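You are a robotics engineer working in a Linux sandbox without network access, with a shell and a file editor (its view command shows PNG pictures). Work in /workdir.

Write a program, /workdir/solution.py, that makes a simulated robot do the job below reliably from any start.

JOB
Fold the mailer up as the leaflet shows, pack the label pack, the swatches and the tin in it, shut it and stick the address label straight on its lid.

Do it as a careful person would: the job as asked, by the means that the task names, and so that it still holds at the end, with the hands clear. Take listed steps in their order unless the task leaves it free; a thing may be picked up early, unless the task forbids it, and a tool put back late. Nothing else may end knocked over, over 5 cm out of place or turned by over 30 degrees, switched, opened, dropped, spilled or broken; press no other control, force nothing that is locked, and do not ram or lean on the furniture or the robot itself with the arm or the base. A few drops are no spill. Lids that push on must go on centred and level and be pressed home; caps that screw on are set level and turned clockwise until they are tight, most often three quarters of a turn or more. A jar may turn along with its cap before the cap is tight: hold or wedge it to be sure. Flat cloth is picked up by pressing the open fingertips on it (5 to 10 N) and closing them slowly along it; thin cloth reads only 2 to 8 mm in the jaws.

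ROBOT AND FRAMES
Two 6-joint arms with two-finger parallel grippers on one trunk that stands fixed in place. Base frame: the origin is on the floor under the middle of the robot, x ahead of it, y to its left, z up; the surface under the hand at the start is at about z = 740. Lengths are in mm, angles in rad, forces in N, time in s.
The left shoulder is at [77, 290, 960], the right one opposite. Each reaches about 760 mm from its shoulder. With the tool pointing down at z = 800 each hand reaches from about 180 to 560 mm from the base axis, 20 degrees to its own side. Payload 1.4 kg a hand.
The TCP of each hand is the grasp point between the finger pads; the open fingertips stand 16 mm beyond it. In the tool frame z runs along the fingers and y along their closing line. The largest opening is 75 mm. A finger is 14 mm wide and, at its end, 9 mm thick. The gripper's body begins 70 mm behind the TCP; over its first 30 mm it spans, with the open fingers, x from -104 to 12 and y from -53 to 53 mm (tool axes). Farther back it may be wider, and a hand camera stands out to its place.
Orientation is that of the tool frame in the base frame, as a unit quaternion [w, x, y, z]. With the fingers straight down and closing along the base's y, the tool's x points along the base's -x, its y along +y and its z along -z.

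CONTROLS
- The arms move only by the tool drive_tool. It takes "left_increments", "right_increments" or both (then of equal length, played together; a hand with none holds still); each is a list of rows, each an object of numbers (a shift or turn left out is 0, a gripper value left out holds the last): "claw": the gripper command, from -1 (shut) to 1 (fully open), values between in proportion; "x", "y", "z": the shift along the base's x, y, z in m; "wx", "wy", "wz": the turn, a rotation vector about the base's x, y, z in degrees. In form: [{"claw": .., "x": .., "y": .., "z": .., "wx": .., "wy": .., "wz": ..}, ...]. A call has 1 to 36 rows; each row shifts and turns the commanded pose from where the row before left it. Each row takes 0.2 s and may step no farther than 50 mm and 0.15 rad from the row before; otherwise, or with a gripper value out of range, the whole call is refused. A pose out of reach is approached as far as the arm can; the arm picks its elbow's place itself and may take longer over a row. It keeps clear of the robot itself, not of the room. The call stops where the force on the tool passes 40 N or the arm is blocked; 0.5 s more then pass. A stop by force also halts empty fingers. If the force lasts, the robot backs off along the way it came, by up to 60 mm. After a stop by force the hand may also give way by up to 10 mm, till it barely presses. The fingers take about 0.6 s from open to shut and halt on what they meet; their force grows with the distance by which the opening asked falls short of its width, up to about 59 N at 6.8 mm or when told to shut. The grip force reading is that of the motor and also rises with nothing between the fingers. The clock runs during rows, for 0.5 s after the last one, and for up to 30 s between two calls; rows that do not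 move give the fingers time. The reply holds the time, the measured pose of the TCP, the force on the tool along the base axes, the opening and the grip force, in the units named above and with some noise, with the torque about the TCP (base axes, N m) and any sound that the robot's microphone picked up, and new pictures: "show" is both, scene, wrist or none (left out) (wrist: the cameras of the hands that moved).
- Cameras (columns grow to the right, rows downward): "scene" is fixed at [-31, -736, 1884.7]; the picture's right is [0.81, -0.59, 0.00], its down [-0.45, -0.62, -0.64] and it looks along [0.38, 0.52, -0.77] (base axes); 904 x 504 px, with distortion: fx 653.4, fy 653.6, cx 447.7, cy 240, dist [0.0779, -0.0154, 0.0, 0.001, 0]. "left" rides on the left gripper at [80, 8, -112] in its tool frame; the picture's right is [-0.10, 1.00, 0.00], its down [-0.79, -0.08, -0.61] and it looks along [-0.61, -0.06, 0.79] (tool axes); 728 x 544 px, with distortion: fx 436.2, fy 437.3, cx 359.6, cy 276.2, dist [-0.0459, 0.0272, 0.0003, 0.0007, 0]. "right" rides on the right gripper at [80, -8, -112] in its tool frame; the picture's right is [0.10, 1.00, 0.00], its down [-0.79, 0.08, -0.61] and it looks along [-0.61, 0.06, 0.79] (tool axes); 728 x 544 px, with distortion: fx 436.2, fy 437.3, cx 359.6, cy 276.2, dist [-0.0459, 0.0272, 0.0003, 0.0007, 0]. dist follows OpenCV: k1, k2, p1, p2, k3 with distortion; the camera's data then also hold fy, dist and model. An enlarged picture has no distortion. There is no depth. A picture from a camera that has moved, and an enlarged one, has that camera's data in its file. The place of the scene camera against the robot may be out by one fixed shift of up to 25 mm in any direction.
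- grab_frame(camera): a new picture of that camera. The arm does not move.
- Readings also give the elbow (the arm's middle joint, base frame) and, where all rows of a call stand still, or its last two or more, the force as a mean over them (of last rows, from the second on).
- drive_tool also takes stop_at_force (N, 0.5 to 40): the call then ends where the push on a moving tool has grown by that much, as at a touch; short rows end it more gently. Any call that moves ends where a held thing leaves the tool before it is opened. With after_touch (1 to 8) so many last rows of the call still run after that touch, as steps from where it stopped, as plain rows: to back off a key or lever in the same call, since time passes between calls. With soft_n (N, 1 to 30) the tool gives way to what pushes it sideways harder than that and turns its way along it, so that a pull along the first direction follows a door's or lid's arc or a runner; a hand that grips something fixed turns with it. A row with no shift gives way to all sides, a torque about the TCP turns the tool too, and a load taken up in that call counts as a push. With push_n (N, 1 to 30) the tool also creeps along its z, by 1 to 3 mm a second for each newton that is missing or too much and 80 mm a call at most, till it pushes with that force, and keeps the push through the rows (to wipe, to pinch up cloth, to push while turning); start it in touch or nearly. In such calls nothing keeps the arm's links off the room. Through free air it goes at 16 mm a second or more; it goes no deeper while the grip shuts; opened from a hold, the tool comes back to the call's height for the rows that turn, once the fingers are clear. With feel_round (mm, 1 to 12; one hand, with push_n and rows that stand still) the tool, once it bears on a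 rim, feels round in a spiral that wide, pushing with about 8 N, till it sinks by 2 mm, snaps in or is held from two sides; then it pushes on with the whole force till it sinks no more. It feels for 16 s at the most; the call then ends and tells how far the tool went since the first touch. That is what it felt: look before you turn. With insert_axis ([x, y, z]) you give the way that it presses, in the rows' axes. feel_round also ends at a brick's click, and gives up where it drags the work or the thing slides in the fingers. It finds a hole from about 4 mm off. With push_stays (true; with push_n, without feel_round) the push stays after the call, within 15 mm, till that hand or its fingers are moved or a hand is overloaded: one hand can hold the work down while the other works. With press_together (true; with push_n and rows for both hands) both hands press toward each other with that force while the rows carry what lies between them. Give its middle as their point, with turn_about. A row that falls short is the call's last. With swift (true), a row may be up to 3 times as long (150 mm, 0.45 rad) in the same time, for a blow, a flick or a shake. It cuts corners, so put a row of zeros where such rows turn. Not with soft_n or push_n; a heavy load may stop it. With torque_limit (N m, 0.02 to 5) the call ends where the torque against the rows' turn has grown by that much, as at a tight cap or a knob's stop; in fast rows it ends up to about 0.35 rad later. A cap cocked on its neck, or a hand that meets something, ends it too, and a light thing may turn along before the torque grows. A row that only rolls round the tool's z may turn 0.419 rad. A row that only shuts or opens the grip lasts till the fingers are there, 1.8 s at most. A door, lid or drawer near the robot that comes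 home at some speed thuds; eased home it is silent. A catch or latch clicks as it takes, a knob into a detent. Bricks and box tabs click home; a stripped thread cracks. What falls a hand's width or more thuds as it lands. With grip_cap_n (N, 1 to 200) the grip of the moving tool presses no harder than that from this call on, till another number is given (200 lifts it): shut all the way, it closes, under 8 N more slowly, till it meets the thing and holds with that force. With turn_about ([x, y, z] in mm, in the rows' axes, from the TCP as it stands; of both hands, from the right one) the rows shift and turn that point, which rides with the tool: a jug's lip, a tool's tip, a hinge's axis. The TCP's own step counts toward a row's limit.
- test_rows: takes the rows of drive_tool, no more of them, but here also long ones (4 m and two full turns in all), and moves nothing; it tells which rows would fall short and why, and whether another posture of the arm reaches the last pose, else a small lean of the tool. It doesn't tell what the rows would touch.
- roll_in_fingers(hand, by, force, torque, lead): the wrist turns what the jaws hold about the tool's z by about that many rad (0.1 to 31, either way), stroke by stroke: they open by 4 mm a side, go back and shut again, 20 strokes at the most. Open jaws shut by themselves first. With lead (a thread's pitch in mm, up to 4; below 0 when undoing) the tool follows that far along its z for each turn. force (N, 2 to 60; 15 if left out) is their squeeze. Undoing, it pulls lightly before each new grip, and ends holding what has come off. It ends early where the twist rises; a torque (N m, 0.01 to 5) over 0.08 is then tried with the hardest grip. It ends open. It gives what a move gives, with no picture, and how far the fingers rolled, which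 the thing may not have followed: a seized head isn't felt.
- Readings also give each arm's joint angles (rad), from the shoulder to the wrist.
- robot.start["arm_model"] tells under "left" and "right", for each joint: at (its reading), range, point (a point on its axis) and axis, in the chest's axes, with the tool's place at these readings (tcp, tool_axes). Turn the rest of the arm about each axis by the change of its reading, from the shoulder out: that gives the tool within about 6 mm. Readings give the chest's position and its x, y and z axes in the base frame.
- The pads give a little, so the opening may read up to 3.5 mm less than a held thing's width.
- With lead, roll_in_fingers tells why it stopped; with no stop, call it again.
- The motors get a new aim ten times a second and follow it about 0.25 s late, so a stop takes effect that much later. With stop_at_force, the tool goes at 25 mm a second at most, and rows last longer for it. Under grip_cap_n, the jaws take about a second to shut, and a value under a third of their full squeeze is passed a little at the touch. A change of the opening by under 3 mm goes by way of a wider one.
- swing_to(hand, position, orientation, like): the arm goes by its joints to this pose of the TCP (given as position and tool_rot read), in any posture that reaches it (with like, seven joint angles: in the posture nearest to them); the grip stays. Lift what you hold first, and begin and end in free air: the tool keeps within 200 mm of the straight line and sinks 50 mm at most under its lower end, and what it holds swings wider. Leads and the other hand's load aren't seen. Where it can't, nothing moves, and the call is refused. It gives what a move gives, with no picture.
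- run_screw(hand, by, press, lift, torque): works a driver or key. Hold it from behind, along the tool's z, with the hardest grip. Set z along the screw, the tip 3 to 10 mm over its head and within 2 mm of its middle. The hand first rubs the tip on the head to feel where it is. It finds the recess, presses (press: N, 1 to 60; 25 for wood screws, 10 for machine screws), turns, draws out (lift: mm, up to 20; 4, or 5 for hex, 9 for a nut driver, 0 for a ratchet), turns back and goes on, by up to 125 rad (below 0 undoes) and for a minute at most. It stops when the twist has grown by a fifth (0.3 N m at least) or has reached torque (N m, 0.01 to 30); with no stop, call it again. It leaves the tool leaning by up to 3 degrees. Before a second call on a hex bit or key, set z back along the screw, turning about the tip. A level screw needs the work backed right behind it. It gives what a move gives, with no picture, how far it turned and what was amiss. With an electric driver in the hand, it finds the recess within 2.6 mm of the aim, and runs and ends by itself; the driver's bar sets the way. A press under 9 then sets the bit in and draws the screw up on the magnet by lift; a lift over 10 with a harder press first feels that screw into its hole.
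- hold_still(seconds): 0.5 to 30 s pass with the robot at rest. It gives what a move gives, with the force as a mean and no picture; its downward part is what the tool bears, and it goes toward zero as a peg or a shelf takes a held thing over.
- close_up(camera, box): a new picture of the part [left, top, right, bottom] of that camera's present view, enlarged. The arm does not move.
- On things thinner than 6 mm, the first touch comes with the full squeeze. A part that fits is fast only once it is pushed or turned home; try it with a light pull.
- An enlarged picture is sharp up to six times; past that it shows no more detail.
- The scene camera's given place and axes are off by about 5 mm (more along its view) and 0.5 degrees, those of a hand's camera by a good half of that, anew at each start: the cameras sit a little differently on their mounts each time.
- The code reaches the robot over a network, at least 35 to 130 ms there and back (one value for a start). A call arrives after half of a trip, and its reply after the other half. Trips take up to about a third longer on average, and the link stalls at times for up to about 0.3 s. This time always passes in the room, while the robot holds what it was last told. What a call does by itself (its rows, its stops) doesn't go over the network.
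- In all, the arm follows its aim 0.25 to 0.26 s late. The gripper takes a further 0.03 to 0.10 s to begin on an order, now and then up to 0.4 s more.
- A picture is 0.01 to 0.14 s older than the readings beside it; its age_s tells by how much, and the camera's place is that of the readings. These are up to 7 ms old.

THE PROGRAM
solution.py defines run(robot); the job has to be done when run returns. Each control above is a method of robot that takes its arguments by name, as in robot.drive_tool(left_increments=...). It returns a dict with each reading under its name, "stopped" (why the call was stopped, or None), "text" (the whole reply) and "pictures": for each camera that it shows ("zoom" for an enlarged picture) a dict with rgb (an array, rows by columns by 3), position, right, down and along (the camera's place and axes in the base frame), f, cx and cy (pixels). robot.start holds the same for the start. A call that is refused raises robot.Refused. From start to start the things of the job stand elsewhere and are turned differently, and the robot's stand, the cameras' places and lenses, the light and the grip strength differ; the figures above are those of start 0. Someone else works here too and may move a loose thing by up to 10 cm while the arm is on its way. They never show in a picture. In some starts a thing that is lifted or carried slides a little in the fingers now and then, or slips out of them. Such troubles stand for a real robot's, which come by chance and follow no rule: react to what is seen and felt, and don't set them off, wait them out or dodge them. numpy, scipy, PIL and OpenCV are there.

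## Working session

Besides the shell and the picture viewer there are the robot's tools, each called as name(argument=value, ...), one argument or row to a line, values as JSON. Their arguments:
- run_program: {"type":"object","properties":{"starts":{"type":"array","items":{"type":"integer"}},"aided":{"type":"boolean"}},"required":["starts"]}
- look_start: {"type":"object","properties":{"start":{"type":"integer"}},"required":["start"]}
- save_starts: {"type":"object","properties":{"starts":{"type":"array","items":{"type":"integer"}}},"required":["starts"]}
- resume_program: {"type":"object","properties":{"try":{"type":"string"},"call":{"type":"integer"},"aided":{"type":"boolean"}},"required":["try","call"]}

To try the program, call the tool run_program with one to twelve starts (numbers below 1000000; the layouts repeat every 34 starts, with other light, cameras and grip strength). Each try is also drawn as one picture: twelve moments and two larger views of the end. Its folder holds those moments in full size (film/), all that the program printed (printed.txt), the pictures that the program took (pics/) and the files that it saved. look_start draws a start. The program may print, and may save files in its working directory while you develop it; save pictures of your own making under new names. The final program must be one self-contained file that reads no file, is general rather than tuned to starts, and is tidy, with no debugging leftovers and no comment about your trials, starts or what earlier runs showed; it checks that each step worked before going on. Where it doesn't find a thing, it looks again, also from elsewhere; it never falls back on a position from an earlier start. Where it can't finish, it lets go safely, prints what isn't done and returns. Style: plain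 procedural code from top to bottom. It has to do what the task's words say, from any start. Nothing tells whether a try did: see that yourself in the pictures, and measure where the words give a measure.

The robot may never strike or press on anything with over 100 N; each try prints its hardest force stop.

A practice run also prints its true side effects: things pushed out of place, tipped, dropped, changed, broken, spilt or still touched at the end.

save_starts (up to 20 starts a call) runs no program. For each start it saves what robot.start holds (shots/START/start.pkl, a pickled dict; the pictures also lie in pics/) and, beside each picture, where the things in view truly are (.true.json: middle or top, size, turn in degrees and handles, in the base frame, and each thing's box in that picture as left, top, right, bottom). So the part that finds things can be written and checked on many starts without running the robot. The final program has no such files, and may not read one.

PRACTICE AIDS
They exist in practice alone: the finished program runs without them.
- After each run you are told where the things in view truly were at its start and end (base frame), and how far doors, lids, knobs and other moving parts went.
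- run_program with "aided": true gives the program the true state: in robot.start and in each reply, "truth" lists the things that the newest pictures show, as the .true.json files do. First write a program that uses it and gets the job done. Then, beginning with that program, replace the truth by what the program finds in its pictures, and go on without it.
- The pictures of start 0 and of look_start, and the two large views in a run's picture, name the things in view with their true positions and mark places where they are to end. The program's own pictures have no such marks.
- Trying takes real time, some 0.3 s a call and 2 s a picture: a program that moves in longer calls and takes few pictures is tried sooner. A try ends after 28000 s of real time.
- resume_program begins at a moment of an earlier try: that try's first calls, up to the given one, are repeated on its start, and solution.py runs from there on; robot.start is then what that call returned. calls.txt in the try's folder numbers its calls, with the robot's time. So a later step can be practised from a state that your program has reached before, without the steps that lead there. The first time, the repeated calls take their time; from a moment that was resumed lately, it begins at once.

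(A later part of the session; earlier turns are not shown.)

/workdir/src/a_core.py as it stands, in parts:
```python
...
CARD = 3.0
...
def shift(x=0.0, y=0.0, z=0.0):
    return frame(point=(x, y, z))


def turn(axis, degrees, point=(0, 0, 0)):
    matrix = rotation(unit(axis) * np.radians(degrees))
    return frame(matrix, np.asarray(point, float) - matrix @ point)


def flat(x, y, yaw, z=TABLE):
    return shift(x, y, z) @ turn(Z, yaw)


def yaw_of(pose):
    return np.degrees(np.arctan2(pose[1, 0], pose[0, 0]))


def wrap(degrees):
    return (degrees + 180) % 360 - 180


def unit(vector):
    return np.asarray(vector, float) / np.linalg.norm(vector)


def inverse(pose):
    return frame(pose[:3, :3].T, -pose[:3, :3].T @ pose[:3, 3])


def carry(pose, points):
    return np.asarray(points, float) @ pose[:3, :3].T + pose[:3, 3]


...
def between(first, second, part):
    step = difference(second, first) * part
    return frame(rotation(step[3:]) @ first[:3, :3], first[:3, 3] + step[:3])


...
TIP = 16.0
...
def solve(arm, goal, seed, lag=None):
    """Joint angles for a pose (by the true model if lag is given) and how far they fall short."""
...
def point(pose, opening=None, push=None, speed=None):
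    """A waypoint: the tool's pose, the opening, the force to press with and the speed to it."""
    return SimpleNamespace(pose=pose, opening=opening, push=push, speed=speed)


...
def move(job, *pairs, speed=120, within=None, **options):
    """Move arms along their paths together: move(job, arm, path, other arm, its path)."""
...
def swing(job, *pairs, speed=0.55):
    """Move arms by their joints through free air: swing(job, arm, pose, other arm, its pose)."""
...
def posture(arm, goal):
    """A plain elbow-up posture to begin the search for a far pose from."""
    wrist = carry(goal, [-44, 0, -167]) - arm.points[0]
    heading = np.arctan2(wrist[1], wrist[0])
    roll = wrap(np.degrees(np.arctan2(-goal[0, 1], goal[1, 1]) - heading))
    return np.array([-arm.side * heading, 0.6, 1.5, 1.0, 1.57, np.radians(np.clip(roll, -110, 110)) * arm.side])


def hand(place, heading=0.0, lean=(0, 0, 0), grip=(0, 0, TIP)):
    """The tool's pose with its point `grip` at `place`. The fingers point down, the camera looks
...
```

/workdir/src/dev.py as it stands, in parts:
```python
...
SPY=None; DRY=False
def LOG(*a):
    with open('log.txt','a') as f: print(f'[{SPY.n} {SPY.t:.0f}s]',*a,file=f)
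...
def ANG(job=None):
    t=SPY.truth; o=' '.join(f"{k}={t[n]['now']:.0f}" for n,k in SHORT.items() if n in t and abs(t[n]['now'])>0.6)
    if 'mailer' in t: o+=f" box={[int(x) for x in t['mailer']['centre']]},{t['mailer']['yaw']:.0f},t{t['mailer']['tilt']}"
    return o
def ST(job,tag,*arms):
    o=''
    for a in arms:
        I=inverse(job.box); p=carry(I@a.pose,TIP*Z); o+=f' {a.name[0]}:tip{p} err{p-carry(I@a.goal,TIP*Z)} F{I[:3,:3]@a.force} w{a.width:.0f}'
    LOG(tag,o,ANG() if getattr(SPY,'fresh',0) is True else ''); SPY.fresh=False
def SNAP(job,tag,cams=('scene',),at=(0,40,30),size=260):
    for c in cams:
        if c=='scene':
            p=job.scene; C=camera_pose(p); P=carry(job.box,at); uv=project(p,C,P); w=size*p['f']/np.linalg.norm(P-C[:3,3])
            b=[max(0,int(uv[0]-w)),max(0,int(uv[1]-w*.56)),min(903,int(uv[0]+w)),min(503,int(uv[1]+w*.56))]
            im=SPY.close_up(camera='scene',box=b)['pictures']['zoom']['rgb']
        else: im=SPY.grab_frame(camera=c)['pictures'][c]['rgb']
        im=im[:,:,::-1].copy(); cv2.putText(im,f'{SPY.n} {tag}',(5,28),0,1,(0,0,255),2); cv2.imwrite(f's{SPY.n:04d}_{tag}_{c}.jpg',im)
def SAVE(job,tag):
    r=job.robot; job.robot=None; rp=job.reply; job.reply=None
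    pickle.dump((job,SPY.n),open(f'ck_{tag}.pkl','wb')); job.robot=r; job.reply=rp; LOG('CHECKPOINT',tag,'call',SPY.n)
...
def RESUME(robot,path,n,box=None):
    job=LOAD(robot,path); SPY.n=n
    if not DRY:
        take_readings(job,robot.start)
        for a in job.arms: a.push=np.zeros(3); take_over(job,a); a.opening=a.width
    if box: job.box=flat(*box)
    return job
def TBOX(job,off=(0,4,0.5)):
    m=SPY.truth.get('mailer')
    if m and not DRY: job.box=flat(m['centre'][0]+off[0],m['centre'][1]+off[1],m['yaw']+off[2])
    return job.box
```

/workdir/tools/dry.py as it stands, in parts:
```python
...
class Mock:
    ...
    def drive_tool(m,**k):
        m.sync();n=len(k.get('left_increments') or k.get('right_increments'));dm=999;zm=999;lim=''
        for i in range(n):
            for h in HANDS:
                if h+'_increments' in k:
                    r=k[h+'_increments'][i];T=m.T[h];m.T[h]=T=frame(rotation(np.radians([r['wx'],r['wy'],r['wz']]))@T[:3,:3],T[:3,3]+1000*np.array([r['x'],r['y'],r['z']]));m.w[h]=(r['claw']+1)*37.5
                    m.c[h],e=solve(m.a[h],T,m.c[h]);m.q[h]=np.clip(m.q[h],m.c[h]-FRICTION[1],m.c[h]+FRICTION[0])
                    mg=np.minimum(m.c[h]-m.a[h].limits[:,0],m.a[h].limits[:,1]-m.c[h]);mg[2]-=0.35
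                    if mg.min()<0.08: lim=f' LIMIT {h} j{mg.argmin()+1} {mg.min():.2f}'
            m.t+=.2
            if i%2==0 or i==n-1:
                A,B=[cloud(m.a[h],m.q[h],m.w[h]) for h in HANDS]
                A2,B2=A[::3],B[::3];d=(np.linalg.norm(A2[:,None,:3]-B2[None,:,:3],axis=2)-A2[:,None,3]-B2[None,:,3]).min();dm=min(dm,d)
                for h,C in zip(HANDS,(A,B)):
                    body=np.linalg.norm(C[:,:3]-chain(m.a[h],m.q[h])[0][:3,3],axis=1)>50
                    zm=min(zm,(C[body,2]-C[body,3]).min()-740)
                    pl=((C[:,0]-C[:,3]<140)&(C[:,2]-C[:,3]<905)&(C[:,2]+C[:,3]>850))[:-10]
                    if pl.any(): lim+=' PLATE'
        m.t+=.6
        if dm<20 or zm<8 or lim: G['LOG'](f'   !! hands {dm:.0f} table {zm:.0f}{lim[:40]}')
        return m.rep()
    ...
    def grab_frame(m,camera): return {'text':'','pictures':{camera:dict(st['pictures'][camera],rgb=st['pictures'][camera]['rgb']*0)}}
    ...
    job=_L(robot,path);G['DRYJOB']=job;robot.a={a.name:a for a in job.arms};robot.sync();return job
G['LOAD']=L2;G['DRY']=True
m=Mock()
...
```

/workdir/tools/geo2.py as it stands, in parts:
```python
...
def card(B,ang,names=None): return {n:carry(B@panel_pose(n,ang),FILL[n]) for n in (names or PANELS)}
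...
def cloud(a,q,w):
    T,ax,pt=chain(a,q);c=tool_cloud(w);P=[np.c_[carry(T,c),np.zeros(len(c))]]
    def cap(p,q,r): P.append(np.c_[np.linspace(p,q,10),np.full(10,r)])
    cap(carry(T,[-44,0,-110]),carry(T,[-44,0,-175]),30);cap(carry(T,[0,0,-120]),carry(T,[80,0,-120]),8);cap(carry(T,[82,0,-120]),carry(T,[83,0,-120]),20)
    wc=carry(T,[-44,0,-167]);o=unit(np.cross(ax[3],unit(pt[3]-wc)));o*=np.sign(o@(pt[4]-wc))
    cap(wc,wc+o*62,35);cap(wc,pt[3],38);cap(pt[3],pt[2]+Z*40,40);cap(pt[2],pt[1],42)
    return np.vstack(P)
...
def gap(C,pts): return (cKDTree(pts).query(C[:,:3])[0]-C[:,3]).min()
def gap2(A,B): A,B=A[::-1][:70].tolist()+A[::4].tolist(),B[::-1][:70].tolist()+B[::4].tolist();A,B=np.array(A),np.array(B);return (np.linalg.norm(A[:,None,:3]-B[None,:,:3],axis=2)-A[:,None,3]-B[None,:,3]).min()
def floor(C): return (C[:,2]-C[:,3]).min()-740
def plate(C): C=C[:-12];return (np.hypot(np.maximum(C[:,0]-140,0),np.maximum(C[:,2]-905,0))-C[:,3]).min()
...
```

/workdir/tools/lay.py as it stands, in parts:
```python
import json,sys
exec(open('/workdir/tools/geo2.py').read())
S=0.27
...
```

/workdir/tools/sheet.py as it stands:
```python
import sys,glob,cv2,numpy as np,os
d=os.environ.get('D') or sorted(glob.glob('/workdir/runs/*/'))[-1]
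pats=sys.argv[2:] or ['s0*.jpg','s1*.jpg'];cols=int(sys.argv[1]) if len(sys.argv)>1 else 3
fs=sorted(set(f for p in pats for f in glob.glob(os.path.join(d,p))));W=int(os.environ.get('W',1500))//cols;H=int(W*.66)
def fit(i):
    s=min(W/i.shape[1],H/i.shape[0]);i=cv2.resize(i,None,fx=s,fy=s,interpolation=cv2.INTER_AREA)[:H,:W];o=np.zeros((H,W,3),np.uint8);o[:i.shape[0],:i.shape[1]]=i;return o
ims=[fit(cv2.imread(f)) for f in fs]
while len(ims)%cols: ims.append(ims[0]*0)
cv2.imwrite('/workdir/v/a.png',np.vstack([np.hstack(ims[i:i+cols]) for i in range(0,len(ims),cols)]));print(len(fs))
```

View /workdir/v/a.png

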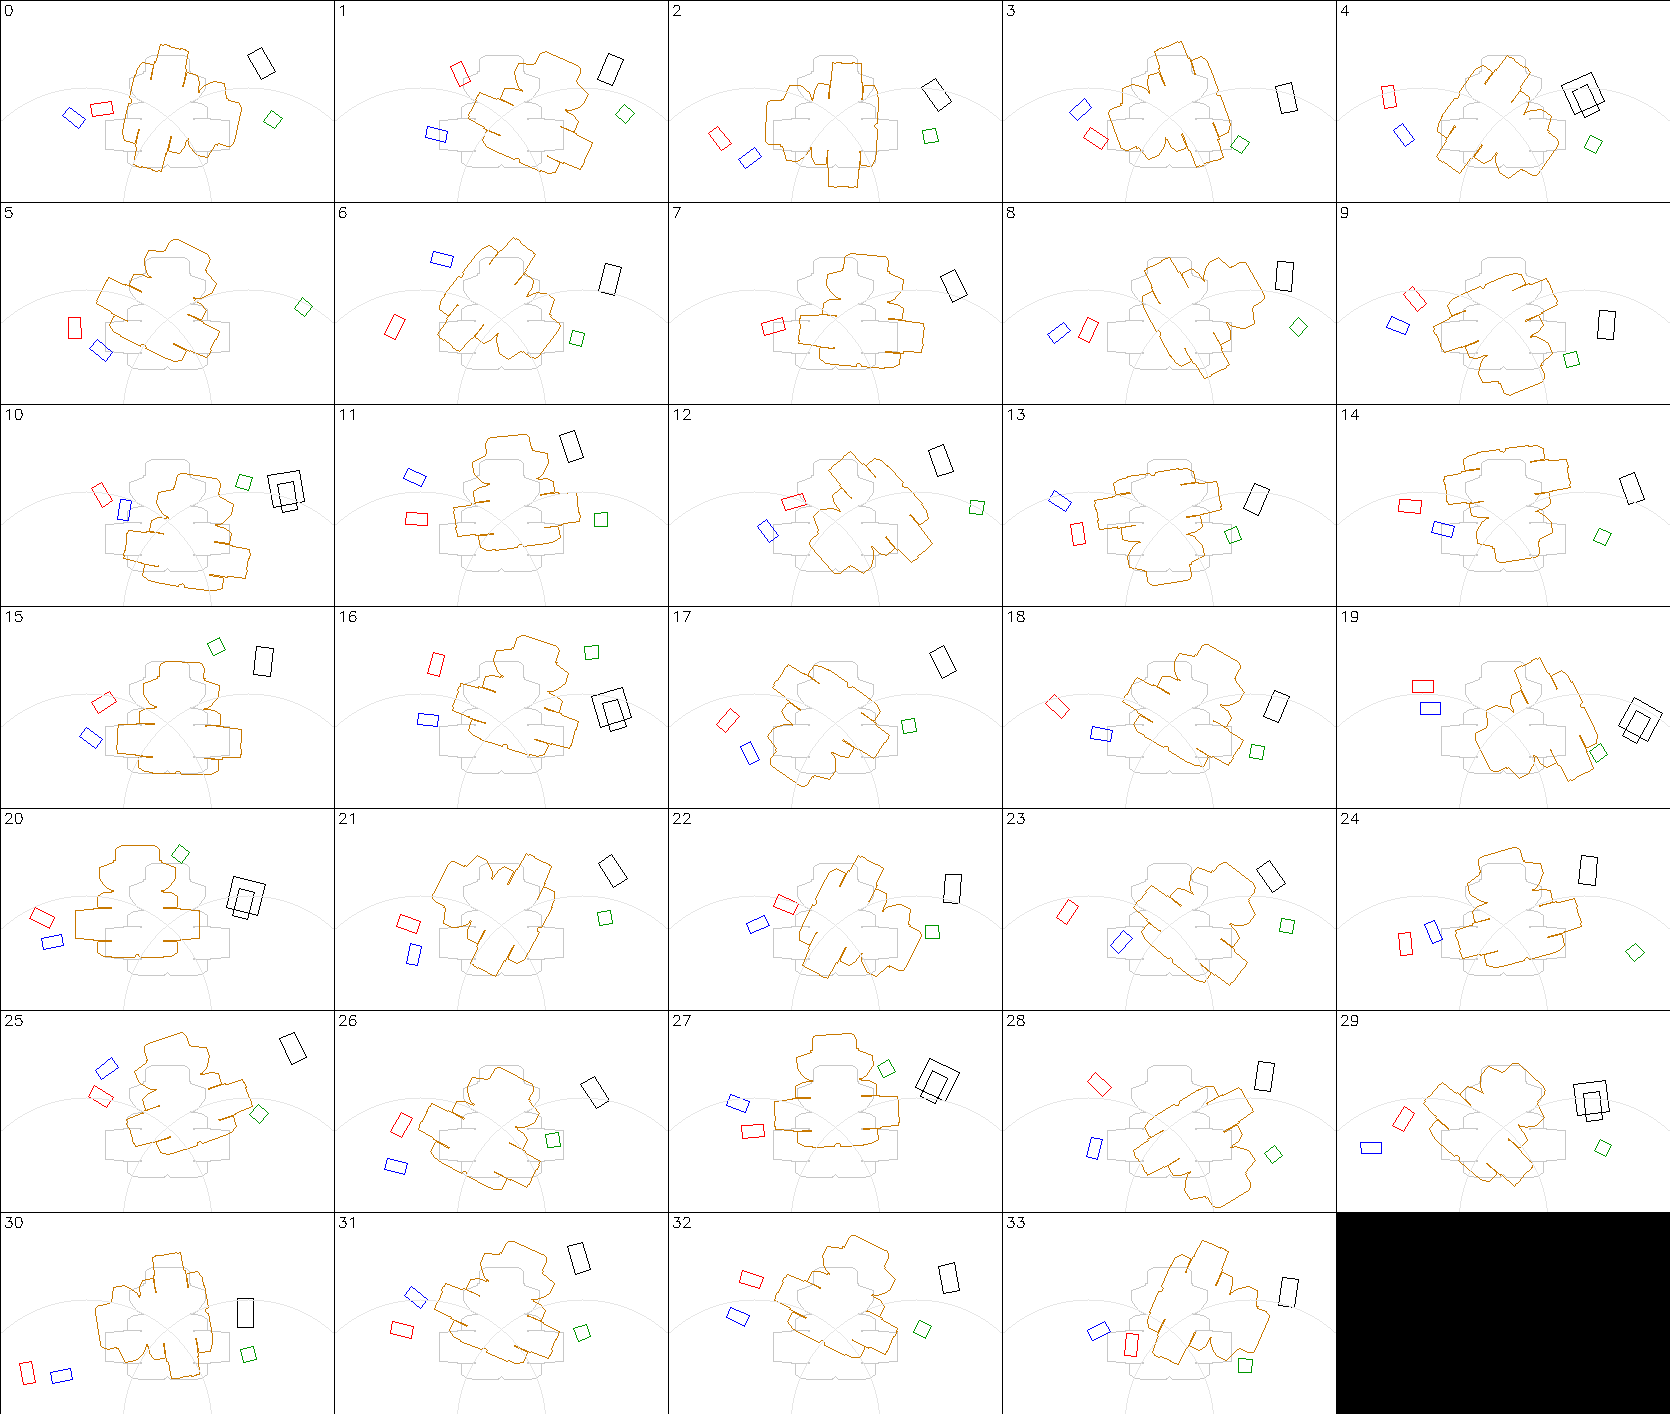

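```bash
cd /workdir && cat > src/c_act.py <<'E'
# ---------------------------------------------------------------- holding and folding

def rest_pose(arm):
    return hand((300, arm.side * 330, 930), -arm.side * 20)


def go_above(job, arm, pose, opening=None, height=60):
    """Bring a hand through free air to just over a pose."""
    if opening is not None:
        arm.opening = opening
    swing(job, arm, shift(z=height) @ pose)


def press_down(job, arm, pose, force, opening=None):
    """Set the fingertips on the card and keep pressing."""
    move(job, arm, point(shift(z=8) @ pose, opening, speed=100), within=2)
    move(job, arm, [point(pose, push=-2 * Z), point(pose, push=-force * Z)], speed=25)


def let_up(job, arm, height=60):
    move(job, arm, [point(arm.goal, push=arm.push / 3), point(arm.goal), shift(z=height) @ arm.goal])


def pinch_up(job, arm, edge, out, heading, span=66, angle=35):
    """Raise a flap that lies flat: one finger presses behind its crease, the other takes its edge."""
    out = np.asarray(out, float)
    pose = hand(np.array(edge) - out * span / 2 + 1.5 * Z, heading, out * 2.2)
    side = -np.sign(pose[:3, 1] @ out)
    pose = job.box @ pose
    go_above(job, arm, pose, 75, 40)
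    arm.touch = np.array([0, side * 30, TIP])
    move(job, arm, point(shift(z=8) @ pose, speed=100), within=1.5, grip_cap_n=13)
    move(job, arm, [point(pose, push=-2 * Z), point(pose, push=-12 * Z)], speed=25)
    move(job, arm, point(pose, span - 25, push=-12 * Z))
    arm.touch = np.array([0, side * (arm.width / 2 + 6), TIP])
    raised = turn(job.box[:3, :3] @ np.cross(out, Z), angle, carry(pose, arm.touch)) @ pose
    move(job, arm, [point(pose, push=-22 * Z), point(raised, push=-22 * Z)], speed=150)
    move(job, arm, [point(raised, 75, push=-7 * Z), point(raised), shift(z=40) @ raised])
    arm.touch = TIP * Z


def fold_path(hinge, out, length, heading, angles, lean=30):
    """The way of the shut fingers as they take a slightly raised flap by its edge and lay it over."""
    out = np.asarray(out, float)
    axis = out * np.sin(np.radians(lean)) + Z * np.cos(np.radians(lean))
    upright = hand((0, 0, 0), heading, out * lean)
    corners = carry(upright, [(x, y, TIP) for x in (-7, 7) for y in (-6.5, 6.5)])
    poses = []
    for angle in angles:
        along = out * np.cos(np.radians(angle)) + Z * np.sin(np.radians(angle))
        normal = np.cross(np.cross(out, Z), along)
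        depth = np.interp(angle, [15, 60], [9, 18])
        if angle < 90 - lean:
            place = along * (length - np.interp(angle, [15, 40, 60], [5, 4, 0])) - axis * depth
        else:
            place = along * (length - depth)
        corner = corners[np.argmax(corners @ (normal - 0.3 * out))]
        poses.append(shift(*(hinge + place - normal * CARD / 2 - corner + np.cross(out, Z) * (corner @ np.cross(out, Z)))) @ upright)
    return poses


E
cat > src/x7.py <<'E'
def run(robot):
    job=RESUME(robot,'/workdir/runs/010_start7/ck_cal.pkl',48,(361,-91,-93.5)); L,R=job.arms; B=job.box
    move(job,R,shift(-20,-60,80)@R.goal)
    H=B@hand((-55,35,3),90); go_above(job,L,H,75); press_down(job,L,H,15)
    A=[15,25,40,60,80,100,120,140,160,170,178]
    P=[B@p for p in fold_path(np.array([65,-59,1.5]),-Y,62.6,180,A)]
    S=B@shift(0,-16,0)@inverse(B)@P[0]
    go_above(job,R,S,0,40); move(job,R,S,within=1.5,speed=80); ST(job,'start',R)
    move(job,R,P[:3],speed=60); SNAP(job,40,['right']); ST(job,40,R,L)
    move(job,R,P[3:6],speed=100); SNAP(job,100); ST(job,100,R,L)
    move(job,R,P[6:],speed=100); SNAP(job,178); ST(job,178,R,L)
    move(job,R,point(P[-1],push=-5*Z)); SNAP(job,'press',['right']); ST(job,'press',R,L)
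    move(job,R,P[::-1][1:8]+[shift(-20,0,50)@P[3]],speed=150); SNAP(job,'rel'); ST(job,'rel',R,L)
    SAVE(job,'front')
    E=lambda a:B@hand(carry(turn(Z,a,(95,-59,0)),(135,-59+10,30)),150)
    move(job,R,[shift(z=70)@E(20),E(20)],speed=200)
    for a in(-20,-45,-70):
        move(job,R,[E(a+12),E(a)]); SNAP(job,a,['right']); ST(job,a,R,L)
    move(job,R,[E(-30),E(20),shift(z=60)@E(20)]); SNAP(job,'rel',['right']); ST(job,'rel',R,L)
E
./mk x7.py && python3 tools/dry.py 7
```

```text
[53 7s]    !! hands 227 table -30
[54 8s]    !! hands 43 table -30 LIMIT right j3 0.07 PLATE
[55 11s]    !! hands 52 table -30 LIMIT right j3 0.03 PLATE
[55 13s] start  r:tip[  65.  -132.2    3.9] err[ 0. -0. -0.] F[0. 0. 0.] w0 
[56 13s]    !! hands 27 table -30 LIMIT right j3 0.07 PLATE PLATE PLATE
[57 14s] 40  r:tip[  65.  -103.5   22.6] err[ 0.  0. -0.] F[0. 0. 0.] w0 l:tip[-69.6  19. 
[58 14s]    !! hands 11 table -30
[59 15s] 100  r:tip[ 65.  -58.3  42.4] err[-0.  0.  0.] F[0. 0. 0.] w0 l:tip[-69.6  19.  -
[60 15s]    !! hands 1 table -30
[61 17s] 178  r:tip[64.8 -8.7  7.9] err[-0.2  0.2  0.1] F[0. 0. 0.] w0 l:tip[-69.6  19.  -
[62 17s]    !! hands 2 table -30
[63 18s] press  r:tip[ 61.2 -15.7  -1.4] err[-3.8 -6.9 -9.2] F[0. 0. 0.] w0 l:tip[-69.6  1
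[64 18s]    !! hands -1 table -30 PLATE
--
[65 20s] CHECKPOINT front call 65
[66 20s]    !! hands 42 table -30
[67 23s]    !! hands 53 table -30
[68 24s] -20  r:tip[136.  -63.3  30. ] err[ 0. -0.  0.] F[0. 0. 0.] w0 l:tip[-69.6  19.  -
[69 24s]    !! hands 57 table -30
[70 25s] -45  r:tip[130.4 -80.2  30. ] err[ 0. -0.  0.] F[0. 0. 0.] w0 l:tip[-69.6  19.  -
[71 25s]    !! hands 48 table -30
[72 26s] -70  r:tip[118.1 -93.2  30. ] err[ 0. -0.  0.] F[0. 0. 0.] w0 l:tip[-69.6  19.  -
[73 26s]    !! hands 43 table -30
[74 28s] rel  r:tip[128.2 -36.4  89.9] err[-1.  -0.5 -0.1] F[0. 0. 0.] w0 l:tip[-69.6  19.  -46.1] e
time 28.199999999999967
```

```bash
cd /workdir && sed -i "s/^G\['LOAD'\]=L2;G\['DRY'\]=True/G['LOAD']=L2;G['DRY']=True;G['STIFFNESS']=STIFFNESS*1e6/" tools/dry.py && sed -i "s/^    os.system(\"grep -B1.*/    os.system(\"grep '!!' log.txt | cut -c1-70 | tail -30; tail -1 log.txt | cut -c1-60\");print('time',round(m.t))/" tools/dry.py && cat > src/x7.py <<'E'
def drag(job,A,H,goal,force=18,mu=0.4):
    hold=inverse(job.box)@H; start=job.box; d=(goal@hold)[:3,3]-H[:3,3]; n=max(2,int(abs(wrap(yaw_of(goal)-yaw_of(start)))/20)+1)
    G=goal@hold
    move(job,A,[point(between(H,G,k/n),push=-force*Z+mu*force*unit(d)*(np.linalg.norm(d)>5)) for k in range(1,n+1)]+[point(G,push=-force*Z)],speed=100)
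    M=A.pose@inverse(hold); job.box=flat(*carry(M,[0,0,0])[:2],yaw_of(M))
def run(robot):
    job=RESUME(robot,'/workdir/runs/010_start7/ck_cal.pkl',48,(361,-91,-93.5)); L,R=job.arms; B=job.box
    swing(job,R,rest_pose(R))
    H=B@hand((-50,35,3),90); go_above(job,L,H,75); press_down(job,L,H,18); ST(job,'held',L)
    drag(job,L,H,flat(385,-40,-50)); SNAP(job,'drag'); ST(job,'drag',L); LOG(job.box[:2,3],yaw_of(job.box))
    B=TBOX(job)
    A=[15,25,40,60,80,100,120,140,160,170,178]
    P=[B@p for p in fold_path(np.array([70,-59,1.5]),-Y,62.6,180,A)]
    S=B@shift(0,-16,0)@inverse(B)@P[0]
    go_above(job,R,S,0,40); move(job,R,S,within=1.5,speed=80); ST(job,'start',R)
    move(job,R,P[:3],speed=60); SNAP(job,40,['right']); ST(job,40,R,L)
    move(job,R,P[3:6],speed=100); SNAP(job,100); ST(job,100,R,L)
    move(job,R,P[6:],speed=100); SNAP(job,178); ST(job,178,R,L)
    move(job,R,point(P[-1],push=-5*Z)); SNAP(job,'press',['right']); ST(job,'press',R,L)
    move(job,R,P[::-1][1:8]+[shift(-20,-20,50)@P[3]],speed=150); SNAP(job,'rel'); ST(job,'rel',R,L)
    SAVE(job,'front')
    E=lambda a:B@hand(carry(turn(Z,a,(95,-59,0)),(135,-59+10,30)),80)
    move(job,R,[shift(z=70)@E(20),E(20)],speed=200)
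    for a in(-20,-45,-70):
        move(job,R,[E(a+12),E(a)]); SNAP(job,a,['right']); ST(job,a,R,L)
    move(job,R,[E(-30),E(20),shift(z=60)@E(20)]); SNAP(job,'rel',['right']); ST(job,'rel',R,L)
E
./mk x7.py && python3 tools/dry.py 7
```

```text
[56 11s]    !! hands 53 table 22 LIMIT right j3 -0.12
[57 16s]    !! hands 64 table 22 LIMIT right j3 -0.16
[58 18s]    !! hands 41 table 22 LIMIT right j3 0.01
[60 19s]    !! hands -0 table 22
[62 20s]    !! hands -2 table 22
[64 22s]    !! hands 19 table 22
[66 23s]    !! hands 1 table 22 LIMIT right j3 0.01
[68 25s]    !! hands 22 table 22 LIMIT right j3 0.07
[76 35s] rel  r:tip[127.5 -35.4  90. ] err[-1.6  0.6 -0. ] F
time 35
```

```bash
cd /workdir && cat > tools/opt.py <<'E'
"""score(samples) -> worst margins; search(fn, x0, sd). sample=(B, angles, [(arm,T,w,touching panels)])"""
exec(open('/workdir/tools/geo2.py').read().replace('[ab]_*','[a-c]_*'))
_LS={}
def ik2(a,T):
    q,e=solve(a,T,_LS.get(a.name,posture(a,T)))
    if e>1: q,e=solve(a,T,posture(a,T))
    if e<1: _LS[a.name]=q
    mg=np.minimum(q-a.limits[:,0],a.limits[:,1]-q); mg[2]=min(q[2]-a.limits[2,0]-0.3,a.limits[2,1]-q[2]-0.05)
    return q,(mg.min() if e<1 else -e/100),int(mg.argmin())+1
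def score(samples,skip=22,verbose=False):
    W={}
    def put(k,v,i):
        if k not in W or v<W[k][0]: W[k]=(round(float(v),1),i)
    for i,(B,ang,hands) in enumerate(samples):
        Cs=[];cd=card(B,ang) if ang is not None else {}
        for a,T,w,*touch in hands:
            q,m,j=ik2(a,T);C=cloud(a,q,w);Cs.append(C);n=a.name[0]
            put(n+'lim',m*150,(i,j));Bd=C[(C[:,:3]-T[:3,3])@T[:3,2]<16-skip]
            put(n+'floor',floor(Bd)+5 if (Bd[:,2]-Bd[:,3]).min()<757 and False else floor(C[(C[:,:3]-T[:3,3])@T[:3,2]<-45])+3,i);put(n+'plate',plate(C),i)
            P=np.vstack([p for k,p in cd.items() if not(touch and k in touch[0]) and p[:,2].max()>748]+[np.zeros((1,3))])
            put(n+'card',gap(Bd,P)+8,i)
        if len(Cs)==2: put('hands',gap2(*Cs)-12,i)
    return W
def worst(W): v=np.array([min(x[0],40) for x in W.values()]);return -4*np.log(np.exp(-v/4).sum())
def search(fn,x0,sd,n=300,seed=0):
    rng=np.random.default_rng(seed);x=np.array(x0,float);sd=np.array(sd,float);W=score(fn(*x));b=worst(W)
    for k in range(n):
        y=x+sd*rng.normal(size=len(x))*(rng.random(len(x))<0.45)*(1-0.8*k/n);S=fn(*y)
        if S is None: continue
        V=score(S)
        if worst(V)>b: x,W,b=y,V,worst(V)
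    print(np.round(x),round(b,1),show(W));return x
def show(W): return ' '.join(f'{k}={v}@{i}' for k,(v,i) in sorted(W.items(),key=lambda t:t[1][0]) if v<35)
E
cat > /tmp/o1.py <<'E'
exec(open('/workdir/tools/opt.py').read())
print(np.round(R.limits,2).tolist())
def fn(hu,hv,hh,fu,fh,lean):
    if fu>86 or hv>48 or hv<20 or hu<-55 or lean<20: return
    B=flat(385,-40,-50);A=[15,60,120,178];P=fold_path(np.array([fu,-59,1.5]),-Y,62.6,fh,A,lean)
    return [(B,{'front':a},[(L,B@hand((hu,hv,3),hh),75),(R,B@p,0,['front',('front ear',1)])]) for a,p in zip(A,P)]
import time;t=time.time();search(fn,[-50,35,90,80,180,30],[10,5,15,10,10,5],150);print(time.time()-t)
E
python3 /tmp/o1.py
```

```text
[[-2.58, 3.02], [-1.54, 2.06], [0.03, 3.05], [-1.54, 1.54], [0.03, 3.11], [-2.06, 2.06]]
[-53.  48.  61.  71. 184.  33.] 23.2 hands=26.3@3 rlim=26.5@(0, 3)
13.456572771072388
```

```bash
cd /workdir && sed -i 's/H=B@hand((-50,35,3),90)/H=B@hand((-53,42,3),65)/; s/np.array(\[70,-59,1.5\]),-Y,62.6,180,A/np.array([74,-59,1.5]),-Y,62.6,180,A/' src/x7.py && sed -i 's/mg\[2\]-=0.35/mg[2]=min(m.c[h][2]-0.35,3.05-m.c[h][2])/' tools/dry.py && ./mk x7.py && python3 tools/dry.py 7
```

```text
[51 5s]    !! hands 130 table 53 LIMIT left j3 0.07
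[63 22s]    !! hands 14 table 22
[65 23s]    !! hands 14 table 22
[67 24s]    !! hands 14 table 22
[77 36s] rel  r:tip[127.5 -35.4  90. ] err[-1.6  0.6 -0. ] F
time 36
```

resume_program(
  try="runs/027_start7",
  call=48,
  aided=true,
)

```text
start 7: the program crashed; ended at 101 s after 14 calls; force stops 0; side effects: sample box is still touched; sample box left side is still touched; picture: runs/028_start7/film.png
truly, at the start (base frame, mm): mailer middle [362.0, -96.0, 741.0], turned -94.0 degrees; label pack middle [389.0, 230.0, 748.0], turned -74.0 degrees; mailer inside top [366.0, -96.0, 743.0], turned -94.0 degrees; address label middle [540.0, -438.0, 815.0], turned -63.0 degrees; mailer left front ear middle [282.0, 31.0, 741.0], turned to -0.0 degrees (shut 90.0, open 0.0); mailer right outer wall middle [353.0, -226.0, 741.0], turned to -0.0 degrees (shut 90.0, open 0.0); mailer right wall top middle [351.0, -260.0, 741.0], turned to 0.0 degrees (shut 90.0, open 0.0); mailer right front ear middle [265.0, -210.0, 741.0], turned to -0.0 degrees (shut 90.0, open 0.0); mailer left outer wall middle [372.0, 34.0, 741.0], turned to -0.0 degrees (shut 90.0, open 0.0); mailer right back ear middle [443.0, -223.0, 741.0], turned to 0.0 degrees (shut 90.0, open 0.0); mailer left wall top middle [374.0, 69.0, 741.0], turned to 0.0 degrees (shut 90.0, open 0.0); mailer right inner wall middle [348.0, -295.0, 741.0], turned to 0.0 degrees (shut 90.0, open 0.0); mailer left inner wall middle [377.0, 103.0, 741.0], turned to 0.0 degrees (shut 90.0, open 0.0); mailer front wall middle [272.0, -89.0, 741.0], turned to 0.0 degrees (shut 90.0, open 0.0); mailer back wall middle [453.0, -102.0, 741.0], turned to -0.0 degrees (shut 90.0, open 0.0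); mailer left back ear middle [460.0, 19.0, 741.0], turned to 0.0 degrees (shut 90.0, open 0.0)
truly, at the end (base frame, mm): mailer middle [354.0, -64.0, 741.0], turned -91.0 degrees; label pack middle [389.0, 230.0, 748.0], turned -74.0 degrees; mailer inside top [358.0, -65.0, 743.0], turned -91.0 degrees; swatches middle [363.0, 394.0, 748.0], turned -22.0 degrees; tin middle [265.0, -374.0, 748.0], turned 79.0 degrees; address label middle [540.0, -438.0, 815.0], turned -63.0 degrees; mailer left outer wall middle [356.0, 66.0, 741.0], turned to -0.0 degrees (shut 90.0, open 0.0); mailer right front ear middle [264.0, -185.0, 750.0], turned to 0.0 degrees (shut 90.0, open 0.0); mailer left back ear middle [445.0, 56.0, 742.0], turned to 0.2 degrees (shut 90.0, open 0.0); mailer left wall top middle [356.0, 100.0, 741.0], turned to 0.7 degrees (shut 90.0, open 0.0); mailer back wall middle [445.0, -66.0, 741.0], turned to 0.0 degrees (shut 90.0, open 0.0); mailer left inner wall middle [356.0, 135.0, 742.0], turned to 0.1 degrees (shut 90.0, open 0.0); mailer front wall middle [265.0, -63.0, 750.0], turned to 15.7 degrees (shut 90.0, open 0.0); mailer left front ear middle [267.0, 58.0, 750.0], turned to -0.0 degrees (shut 90.0, open 0.0); mailer right outer wall middle [352.0, -194.0, 742.0], turned to 0.1 degrees (shut 90.0, open 0.0); mailer right wall top middle [352.0, -229.0, 742.0], turned to -0.1 degrees (shut 90.0, open 0.0)
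truly, parts that move: mailer left front ear turns from 90 (shut) to 0 (open) degrees: -0 at the start, -0 to -0 on the way, -0 at the end; mailer right outer wall turns from 90 (shut) to 0 (open) degrees: -0 at the start, -0 to 0.2 on the way, 0.1 at the end; mailer right wall top turns from 90 (shut) to 0 (open) degrees: 0 at the start, -0.1 to 0 on the way, -0.1 at the end; mailer right front ear turns from 90 (shut) to 0 (open) degrees: -0 at the start, -0 to -0 on the way, 0 at the end; mailer left outer wall turns from 90 (shut) to 0 (open) degrees: -0 at the start, -0 to 0.8 on the way, -0 at the end; mailer right back ear turns from 90 (shut) to 0 (open) degrees: 0 at the start, 0 to 0 on the way, 0 at the end; mailer left wall top turns from 90 (shut) to 0 (open) degrees: 0 at the start, -0.1 to 0.7 on the way, 0.7 at the end; mailer right inner wall turns from 90 (shut) to 0 (open) degrees: 0 at the start, 0 to 0 on the way, -0 at the end
Traceback (most recent call last):
  File "solution.py", line 687, in run
    go_above(job,R,S,0,40); move(job,R,S,within=1.5,speed=80); ST(job,'start',R)
    ~~~~~~~~^^^^^^^^^^^^^^
  File "solution.py", line 546, in go_above
    swing(job, arm, shift(z=height) @ pose)
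    ~~~~~^^^^^^^^^^^^^^^^^^^^^^^^^^^^^^^^^^
  File "solution.py", line 290, in swing
    move(job, *(item for pair in zip(arms, paths) for item in pair), speed=400)
    ~~~~^^^^^^^^^^^^^^^^^^^^^^^^^^^^^^^^^^^^^^^^^^^^^^^^^^^^^^^^^^^^^^^^^^^^^^^
  File "solution.py", line 262, in move
    send(job, arms, [joint_commands(arm, own) for arm, own in zip(arms, steps)], **options)
    ~~~~^^^^^^^^^^^^^^^^^^^^^^^^^^^^^^^^^^^^^^^^^^^^^^^^^^^^^^^^^^^^^^^^^^^^^^^^^^^^^^^^^^^
  File "solution.py", line 254, in send
    raise Trouble("the arm was stopped: " + (reply["stopped"] or "it could not go on"))
<run_path>.Trouble: the arm was stopped: it could not go on
```

```bash
cd /workdir && cat $(./last)/log.txt | cut -c1-230; python3 tools/sheet.py 3
```

```text
[58 93s] held  l:tip[-55.6  37.9   1.7] err[-2.6 -4.1 -1.3] F[-2.  -2.4 21.3] w75 
[60 97s] drag  l:tip[-53.   42.    1.6] err[-2.5  1.2 -1.4] F[ 3.5  0.3 16.9] w75 F=16 lP=1 box=[354, -64, 741],-91,t0
[60 97s] [383.5 -37.3] -50.79238410811781
[61 100s]    ~ right hand out of reach, approached as far as the arm can: row 10 (row 10: the arm would meet the robot's body; short by 6.0 mm and 0.035 rad)
1
```

View /workdir/v/a.png

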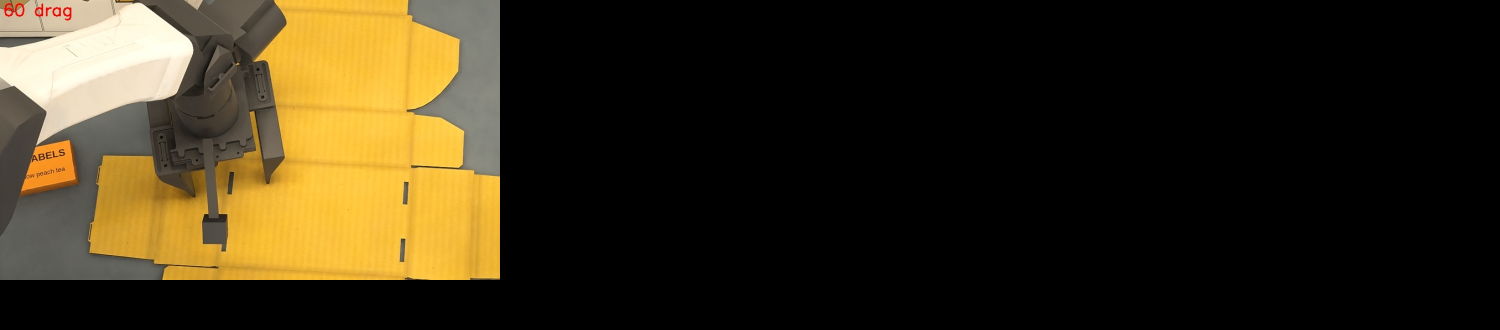

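```bash
cd /workdir
python3 - <<'E'
s=open('src/x7.py').read()
a=s.index('def drag');b=s.index("    B=TBOX(job)\n")
s='''def drag(job,goal,force=6,mu=0.4,r=115):
    start=job.box; turn_by=wrap(yaw_of(goal)-yaw_of(start)); n=max(2,int(abs(turn_by)/15)+1)
    mid=np.array([0,25,3.]); Bs=[between(start@shift(*mid),goal@shift(*mid),k/n) for k in range(n+1)]
    off=Bs[0][:3,:3].T@carry(turn(Z,-turn_by/2),Y*r)
    P={a.name:[hand(carry(b,a.side*off),-a.side*35,(-6,a.side*6,0)) for b in Bs] for a in job.arms}
    L,R=job.arms; L.opening=R.opening=0
    swing(job,L,shift(z=50)@P['left'][0],R,shift(z=50)@P['right'][0])
    move(job,*[x for a in job.arms for x in(a,[shift(z=6)@P[a.name][0],point(P[a.name][0],push=-force*Z,speed=25)])]); ST(job,'held',L,R)
    W={h:[point(p[k],push=-force*Z+mu*force*unit(p[k][:3,3]-p[k-1][:3,3])) for k in range(1,n+1)]+[point(p[-1],push=-force*Z),point(p[-1]),shift(z=50)@p[-1]] for h,p in P.items()}
    move(job,L,W['left'],R,W['right'],speed=80); job.box=goal
def run(robot):
    job=RESUME(robot,'/workdir/runs/010_start7/ck_cal.pkl',48,(361,-91,-93.5)); L,R=job.arms; B=job.box
    drag(job,flat(385,-40,-50)); SNAP(job,'drag'); ST(job,'drag')
    if not DRY and abs(yaw_of(TBOX(job))+50)>12: return
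    swing(job,R,rest_pose(R)); B=job.box
    H=B@hand((-53,42,3),65); go_above(job,L,H,75); press_down(job,L,H,15); ST(job,'held',L)
'''+s[b:]
open('src/x7.py','w').write(s)
E
./mk x7.py && python3 tools/dry.py 7
```

```text
[63 25s]    !! hands 14 table 21
[65 27s]    !! hands 14 table 21
[67 27s]    !! hands 11 table 21
[77 40s] rel  r:tip[127.5 -35.4  90. ] err[-1.7  0.6 -0. ] F
time 40
```

resume_program(
  try="runs/027_start7",
  call=48,
  aided=true,
)

```text
start 7: the program crashed; ended at 86 s after 6 calls; force stops 1, the hardest at 40 N; side effects: sample box right side is still touched; sample box left side is still touched; picture: runs/029_start7/film.png
truly, at the start (base frame, mm): mailer middle [362.0, -96.0, 741.0], turned -94.0 degrees; label pack middle [389.0, 230.0, 748.0], turned -74.0 degrees; mailer inside top [366.0, -96.0, 743.0], turned -94.0 degrees; address label middle [540.0, -438.0, 815.0], turned -63.0 degrees; mailer left front ear middle [282.0, 31.0, 741.0], turned to -0.0 degrees (shut 90.0, open 0.0); mailer right outer wall middle [353.0, -226.0, 741.0], turned to -0.0 degrees (shut 90.0, open 0.0); mailer right wall top middle [351.0, -260.0, 741.0], turned to 0.0 degrees (shut 90.0, open 0.0); mailer right front ear middle [265.0, -210.0, 741.0], turned to -0.0 degrees (shut 90.0, open 0.0); mailer left outer wall middle [372.0, 34.0, 741.0], turned to -0.0 degrees (shut 90.0, open 0.0); mailer right back ear middle [443.0, -223.0, 741.0], turned to 0.0 degrees (shut 90.0, open 0.0); mailer left wall top middle [374.0, 69.0, 741.0], turned to 0.0 degrees (shut 90.0, open 0.0); mailer right inner wall middle [348.0, -295.0, 741.0], turned to 0.0 degrees (shut 90.0, open 0.0); mailer left inner wall middle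 [377.0, 103.0, 741.0], turned to 0.0 degrees (shut 90.0, open 0.0); mailer front wall middle [272.0, -89.0, 741.0], turned to 0.0 degrees (shut 90.0, open 0.0); mailer back wall middle [453.0, -102.0, 741.0], turned to -0.0 degrees (shut 90.0, open 0.0); mailer left back ear middle [460.0, 19.0, 741.0], turned to 0.0 degrees (shut 90.0, open 0.0)
truly, at the end (base frame, mm): mailer middle [361.0, -95.0, 741.0], turned -94.0 degrees; label pack middle [389.0, 230.0, 748.0], turned -74.0 degrees; mailer inside top [365.0, -95.0, 743.0], turned -94.0 degrees; swatches middle [363.0, 394.0, 748.0], turned -22.0 degrees; address label middle [540.0, -438.0, 815.0], turned -63.0 degrees; mailer right outer wall middle [351.0, -225.0, 741.0], turned to -0.0 degrees (shut 90.0, open 0.0); mailer left back ear middle [459.0, 19.0, 742.0], turned to 0.0 degrees (shut 90.0, open 0.0); mailer left outer wall middle [371.0, 34.0, 741.0], turned to -0.0 degrees (shut 90.0, open 0.0); mailer right wall top middle [349.0, -260.0, 742.0], turned to 0.4 degrees (shut 90.0, open 0.0); mailer right front ear middle [264.0, -209.0, 750.0], turned to 0.0 degrees (shut 90.0, open 0.0); mailer left wall top middle [373.0, 69.0, 742.0], turned to 0.4 degrees (shut 90.0, open 0.0); mailer right inner wall middle [346.0, -294.0, 742.0], turned to -0.0 degrees (shut 90.0, open 0.0); mailer left inner wall middle [376.0, 103.0, 742.0], turned to -0.0 degrees (shut 90.0, open 0.0); mailer right back ear middle [441.0, -223.0, 742.0], turned to 0.0 degrees (shut 90.0, open 0.0); mailer back wall middle [451.0, -102.0, 741.0], turned to 0.0 degrees (shut 90.0, open 0.0); mailer front wall middle [272.0, -89.0, 750.0], turned to 15.7 degrees (shut 90.0, open 0.0)
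truly, parts that move: mailer left front ear turns from 90 (shut) to 0 (open) degrees: -0 at the start, -0 to -0 on the way, -0 at the end; mailer right outer wall turns from 90 (shut) to 0 (open) degrees: -0 at the start, -0 to 0.2 on the way, -0 at the end; mailer right wall top turns from 90 (shut) to 0 (open) degrees: 0 at the start, 0 to 0.4 on the way, 0.4 at the end; mailer right front ear turns from 90 (shut) to 0 (open) degrees: -0 at the start, -0 to -0 on the way, 0 at the end; mailer left outer wall turns from 90 (shut) to 0 (open) degrees: -0 at the start, -0 to 0.1 on the way, -0 at the end; mailer right back ear turns from 90 (shut) to 0 (open) degrees: 0 at the start, 0 to 0 on the way, 0 at the end; mailer left wall top turns from 90 (shut) to 0 (open) degrees: 0 at the start, 0 to 0.4 on the way, 0.4 at the end; mailer right inner wall turns from 90 (shut) to 0 (open) degrees: 0 at the start, 0 to 0 on the way, -0 at the end
Traceback (most recent call last):
  File "solution.py", line 685, in run
    drag(job,flat(385,-40,-50)); SNAP(job,'drag'); ST(job,'drag')
    ~~~~^^^^^^^^^^^^^^^^^^^^^^^
  File "solution.py", line 680, in drag
    move(job,*[x for a in job.arms for x in(a,[shift(z=6)@P[a.name][0],point(P[a.name][0],push=-force*Z,speed=25)])]); ST(job,'held',L,R)
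    ~~~~^^^^^^^^^^^^^^^^^^^^^^^^^^^^^^^^^^^^^^^^^^^^^^^^^^^^^^^^^^^^^^^^^^^^^^^^^^^^^^^^^^^^^^^^^^^^^^^^^^^^^^^^^^^^^
  File "solution.py", line 262, in move
    send(job, arms, [joint_commands(arm, own) for arm, own in zip(arms, steps)], **options)
    ~~~~^^^^^^^^^^^^^^^^^^^^^^^^^^^^^^^^^^^^^^^^^^^^^^^^^^^^^^^^^^^^^^^^^^^^^^^^^^^^^^^^^^^
  File "solution.py", line 254, in send
    raise Trouble("the arm was stopped: " + (reply["stopped"] or "it could not go on"))
<run_path>.Trouble: the arm was stopped: stopped in row 4 (right hand): the force on the tool passed its limit at 40 N (the readings are from after the stop); the commanded pose is now the measured one
```

```bash
cd /workdir && cat $(./last)/log.txt | cut -c1-230; python3 tools/sheet.py 4
```

```text
cat: /workdir/runs/029_start7//log.txt: No such file or directory
Traceback (most recent call last):
  File "/workdir/tools/sheet.py", line 9, in <module>
    cv2.imwrite('/workdir/v/a.png',np.vstack([np.hstack(ims[i:i+cols]) for i in range(0,len(ims),cols)]));print(len(fs))
                                   ~~~~~~~~~^^^^^^^^^^^^^^^^^^^^^^^^^^^^^^^^^^^^^^^^^^^^^^^^^^^^^^^^^^^^
ValueError: need at least one array to concatenate
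```

```bash
cd /workdir && cat mk && cat > src/z_wrap.py <<'E'

_run=run
def run(robot):
    import traceback
    try: _run(robot)
    except Exception as e:
        LOG('EXC',repr(e)[:200],[(f.name,f.line[:50]) for f in traceback.extract_tb(e.__traceback__)[1:4]])
        if DRY: raise
        SPY.grab_frame(camera='scene'); LOG(ANG())
E
cat > mk <<'E'
#!/bin/bash
cd /workdir; (cat src/[a-c]_*.py src/[e-w]_*.py 2>/dev/null; cat src/dev.py src/$1; echo; cat src/z_wrap.py) > solution.py
E
cat > lg <<'E'
#!/bin/bash
cd /workdir; cut -c1-${1:-200} $(./last)/log.txt; python3 tools/sheet.py ${2:-3} 2>/dev/null
E
chmod +x lg; python3 - <<'E'
s=open('src/x7.py').read()
s=s.replace("""    move(job,*[x for a in job.arms for x in(a,[shift(z=6)@P[a.name][0],point(P[a.name][0],push=-force*Z,speed=25)])]); ST(job,'held',L,R)""",
"""    move(job,*[x for a in job.arms for x in(a,[shift(z=20)@P[a.name][0],point(shift(z=8)@P[a.name][0],speed=50)])]); ST(job,'over',L,R)
    move(job,*[x for a in job.arms for x in(a,[point(P[a.name][0],speed=15),point(P[a.name][0],push=-force/2*Z),point(P[a.name][0],push=-force*Z)])]); ST(job,'held',L,R)""")
open('src/x7.py','w').write(s)
E
./mk x7.py
```

```text
#!/bin/bash
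cd /workdir/src; cat [a-w]_*.py dev.py $1 > ../solution.py; python3 -m py_compile ../solution.py
```

resume_program(
  try="runs/027_start7",
  call=48,
  aided=true,
)

```text
start 7: the program ran to its end; ended at 90 s after 7 calls; force stops 0; side effects: none; picture: runs/030_start7/film.png
truly, at the start (base frame, mm): mailer middle [362.0, -96.0, 741.0], turned -94.0 degrees; label pack middle [389.0, 230.0, 748.0], turned -74.0 degrees; mailer inside top [366.0, -96.0, 743.0], turned -94.0 degrees; address label middle [540.0, -438.0, 815.0], turned -63.0 degrees; mailer left front ear middle [282.0, 31.0, 741.0], turned to -0.0 degrees (shut 90.0, open 0.0); mailer right outer wall middle [353.0, -226.0, 741.0], turned to -0.0 degrees (shut 90.0, open 0.0); mailer right wall top middle [351.0, -260.0, 741.0], turned to 0.0 degrees (shut 90.0, open 0.0); mailer right front ear middle [265.0, -210.0, 741.0], turned to -0.0 degrees (shut 90.0, open 0.0); mailer left outer wall middle [372.0, 34.0, 741.0], turned to -0.0 degrees (shut 90.0, open 0.0); mailer right back ear middle [443.0, -223.0, 741.0], turned to 0.0 degrees (shut 90.0, open 0.0); mailer left wall top middle [374.0, 69.0, 741.0], turned to 0.0 degrees (shut 90.0, open 0.0); mailer right inner wall middle [348.0, -295.0, 741.0], turned to 0.0 degrees (shut 90.0, open 0.0); mailer left inner wall middle [377.0, 103.0, 741.0], turned to 0.0 degrees (shut 90.0, open 0.0); mailer front wall middle [272.0, -89.0, 741.0], turned to 0.0 degrees (shut 90.0, open 0.0); mailer back wall middle [453.0, -102.0, 741.0], turned to -0.0 degrees (shut 90.0, open 0.0); mailer left back ear middle [460.0, 19.0, 741.0], turned to 0.0 degrees (shut 90.0, open 0.0)
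truly, at the end (base frame, mm): mailer middle [379.0, -57.0, 741.0], turned -71.0 degrees; label pack middle [389.0, 230.0, 748.0], turned -74.0 degrees; mailer inside top [383.0, -56.0, 743.0], turned -71.0 degrees; swatches middle [363.0, 394.0, 748.0], turned -22.0 degrees; tin middle [265.0, -374.0, 748.0], turned 79.0 degrees; address label middle [540.0, -438.0, 815.0], turned -63.0 degrees; mailer left outer wall middle [338.0, 66.0, 741.0], turned to -0.0 degrees (shut 90.0, open 0.0); mailer right outer wall middle [421.0, -180.0, 742.0], turned to 0.0 degrees (shut 90.0, open 0.0); mailer left wall top middle [326.0, 99.0, 742.0], turned to 0.4 degrees (shut 90.0, open 0.0); mailer right back ear middle [503.0, -143.0, 742.0], turned to 0.1 degrees (shut 90.0, open 0.0); mailer right wall top middle [432.0, -213.0, 742.0], turned to 0.4 degrees (shut 90.0, open 0.0); mailer left back ear middle [425.0, 86.0, 742.0], turned to 0.1 degrees (shut 90.0, open 0.0); mailer left inner wall middle [315.0, 132.0, 742.0], turned to 0.0 degrees (shut 90.0, open 0.0); mailer right inner wall middle [443.0, -246.0, 742.0], turned to 0.0 degrees (shut 90.0, open 0.0); mailer left front ear middle [257.0, 30.0, 750.0], turned to -0.0 degrees (shut 90.0, open 0.0); mailer right front ear middle [335.0, -200.0, 750.0], turned to 0.0 degrees (shut 90.0, open 0.0)
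truly, parts that move: mailer left front ear turns from 90 (shut) to 0 (open) degrees: -0 at the start, -0 to -0 on the way, -0 at the end; mailer right outer wall turns from 90 (shut) to 0 (open) degrees: -0 at the start, -0 to 0.2 on the way, 0 at the end; mailer right wall top turns from 90 (shut) to 0 (open) degrees: 0 at the start, 0 to 0.4 on the way, 0.4 at the end; mailer right front ear turns from 90 (shut) to 0 (open) degrees: -0 at the start, -0 to -0 on the way, 0 at the end; mailer left outer wall turns from 90 (shut) to 0 (open) degrees: -0 at the start, -0 to 0.1 on the way, -0 at the end; mailer right back ear turns from 90 (shut) to 0 (open) degrees: 0 at the start, 0 to 0.1 on the way, 0.1 at the end; mailer left wall top turns from 90 (shut) to 0 (open) degrees: 0 at the start, 0 to 0.4 on the way, 0.4 at the end; mailer right inner wall turns from 90 (shut) to 0 (open) degrees: 0 at the start, 0 to 0 on the way, 0 at the end
```

```bash
cd /workdir && ./lg 230 4
```

```text
[52 84s] over  l:tip[-105.1   58.1   11.7] err[ 4.1 -2.9  0.7] F[0.8 0.3 1. ] w0 r:tip[111.7 -12.9   9.7] err[ 2.4 -1.9 -1.3] F[ 0.7 -0.1  1.3] w0 
[53 86s] held  l:tip[-105.8   57.7    4.6] err[ 3.4 -3.3  1.6] F[0.3 0.  8.9] w0 r:tip[111.4 -13.4   5.5] err[ 2.2 -2.4  2.5] F[-0.4 -0.8 12.7] w0 
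[55 90s] drag   box=[379, -57, 741],-71,t0
1
```

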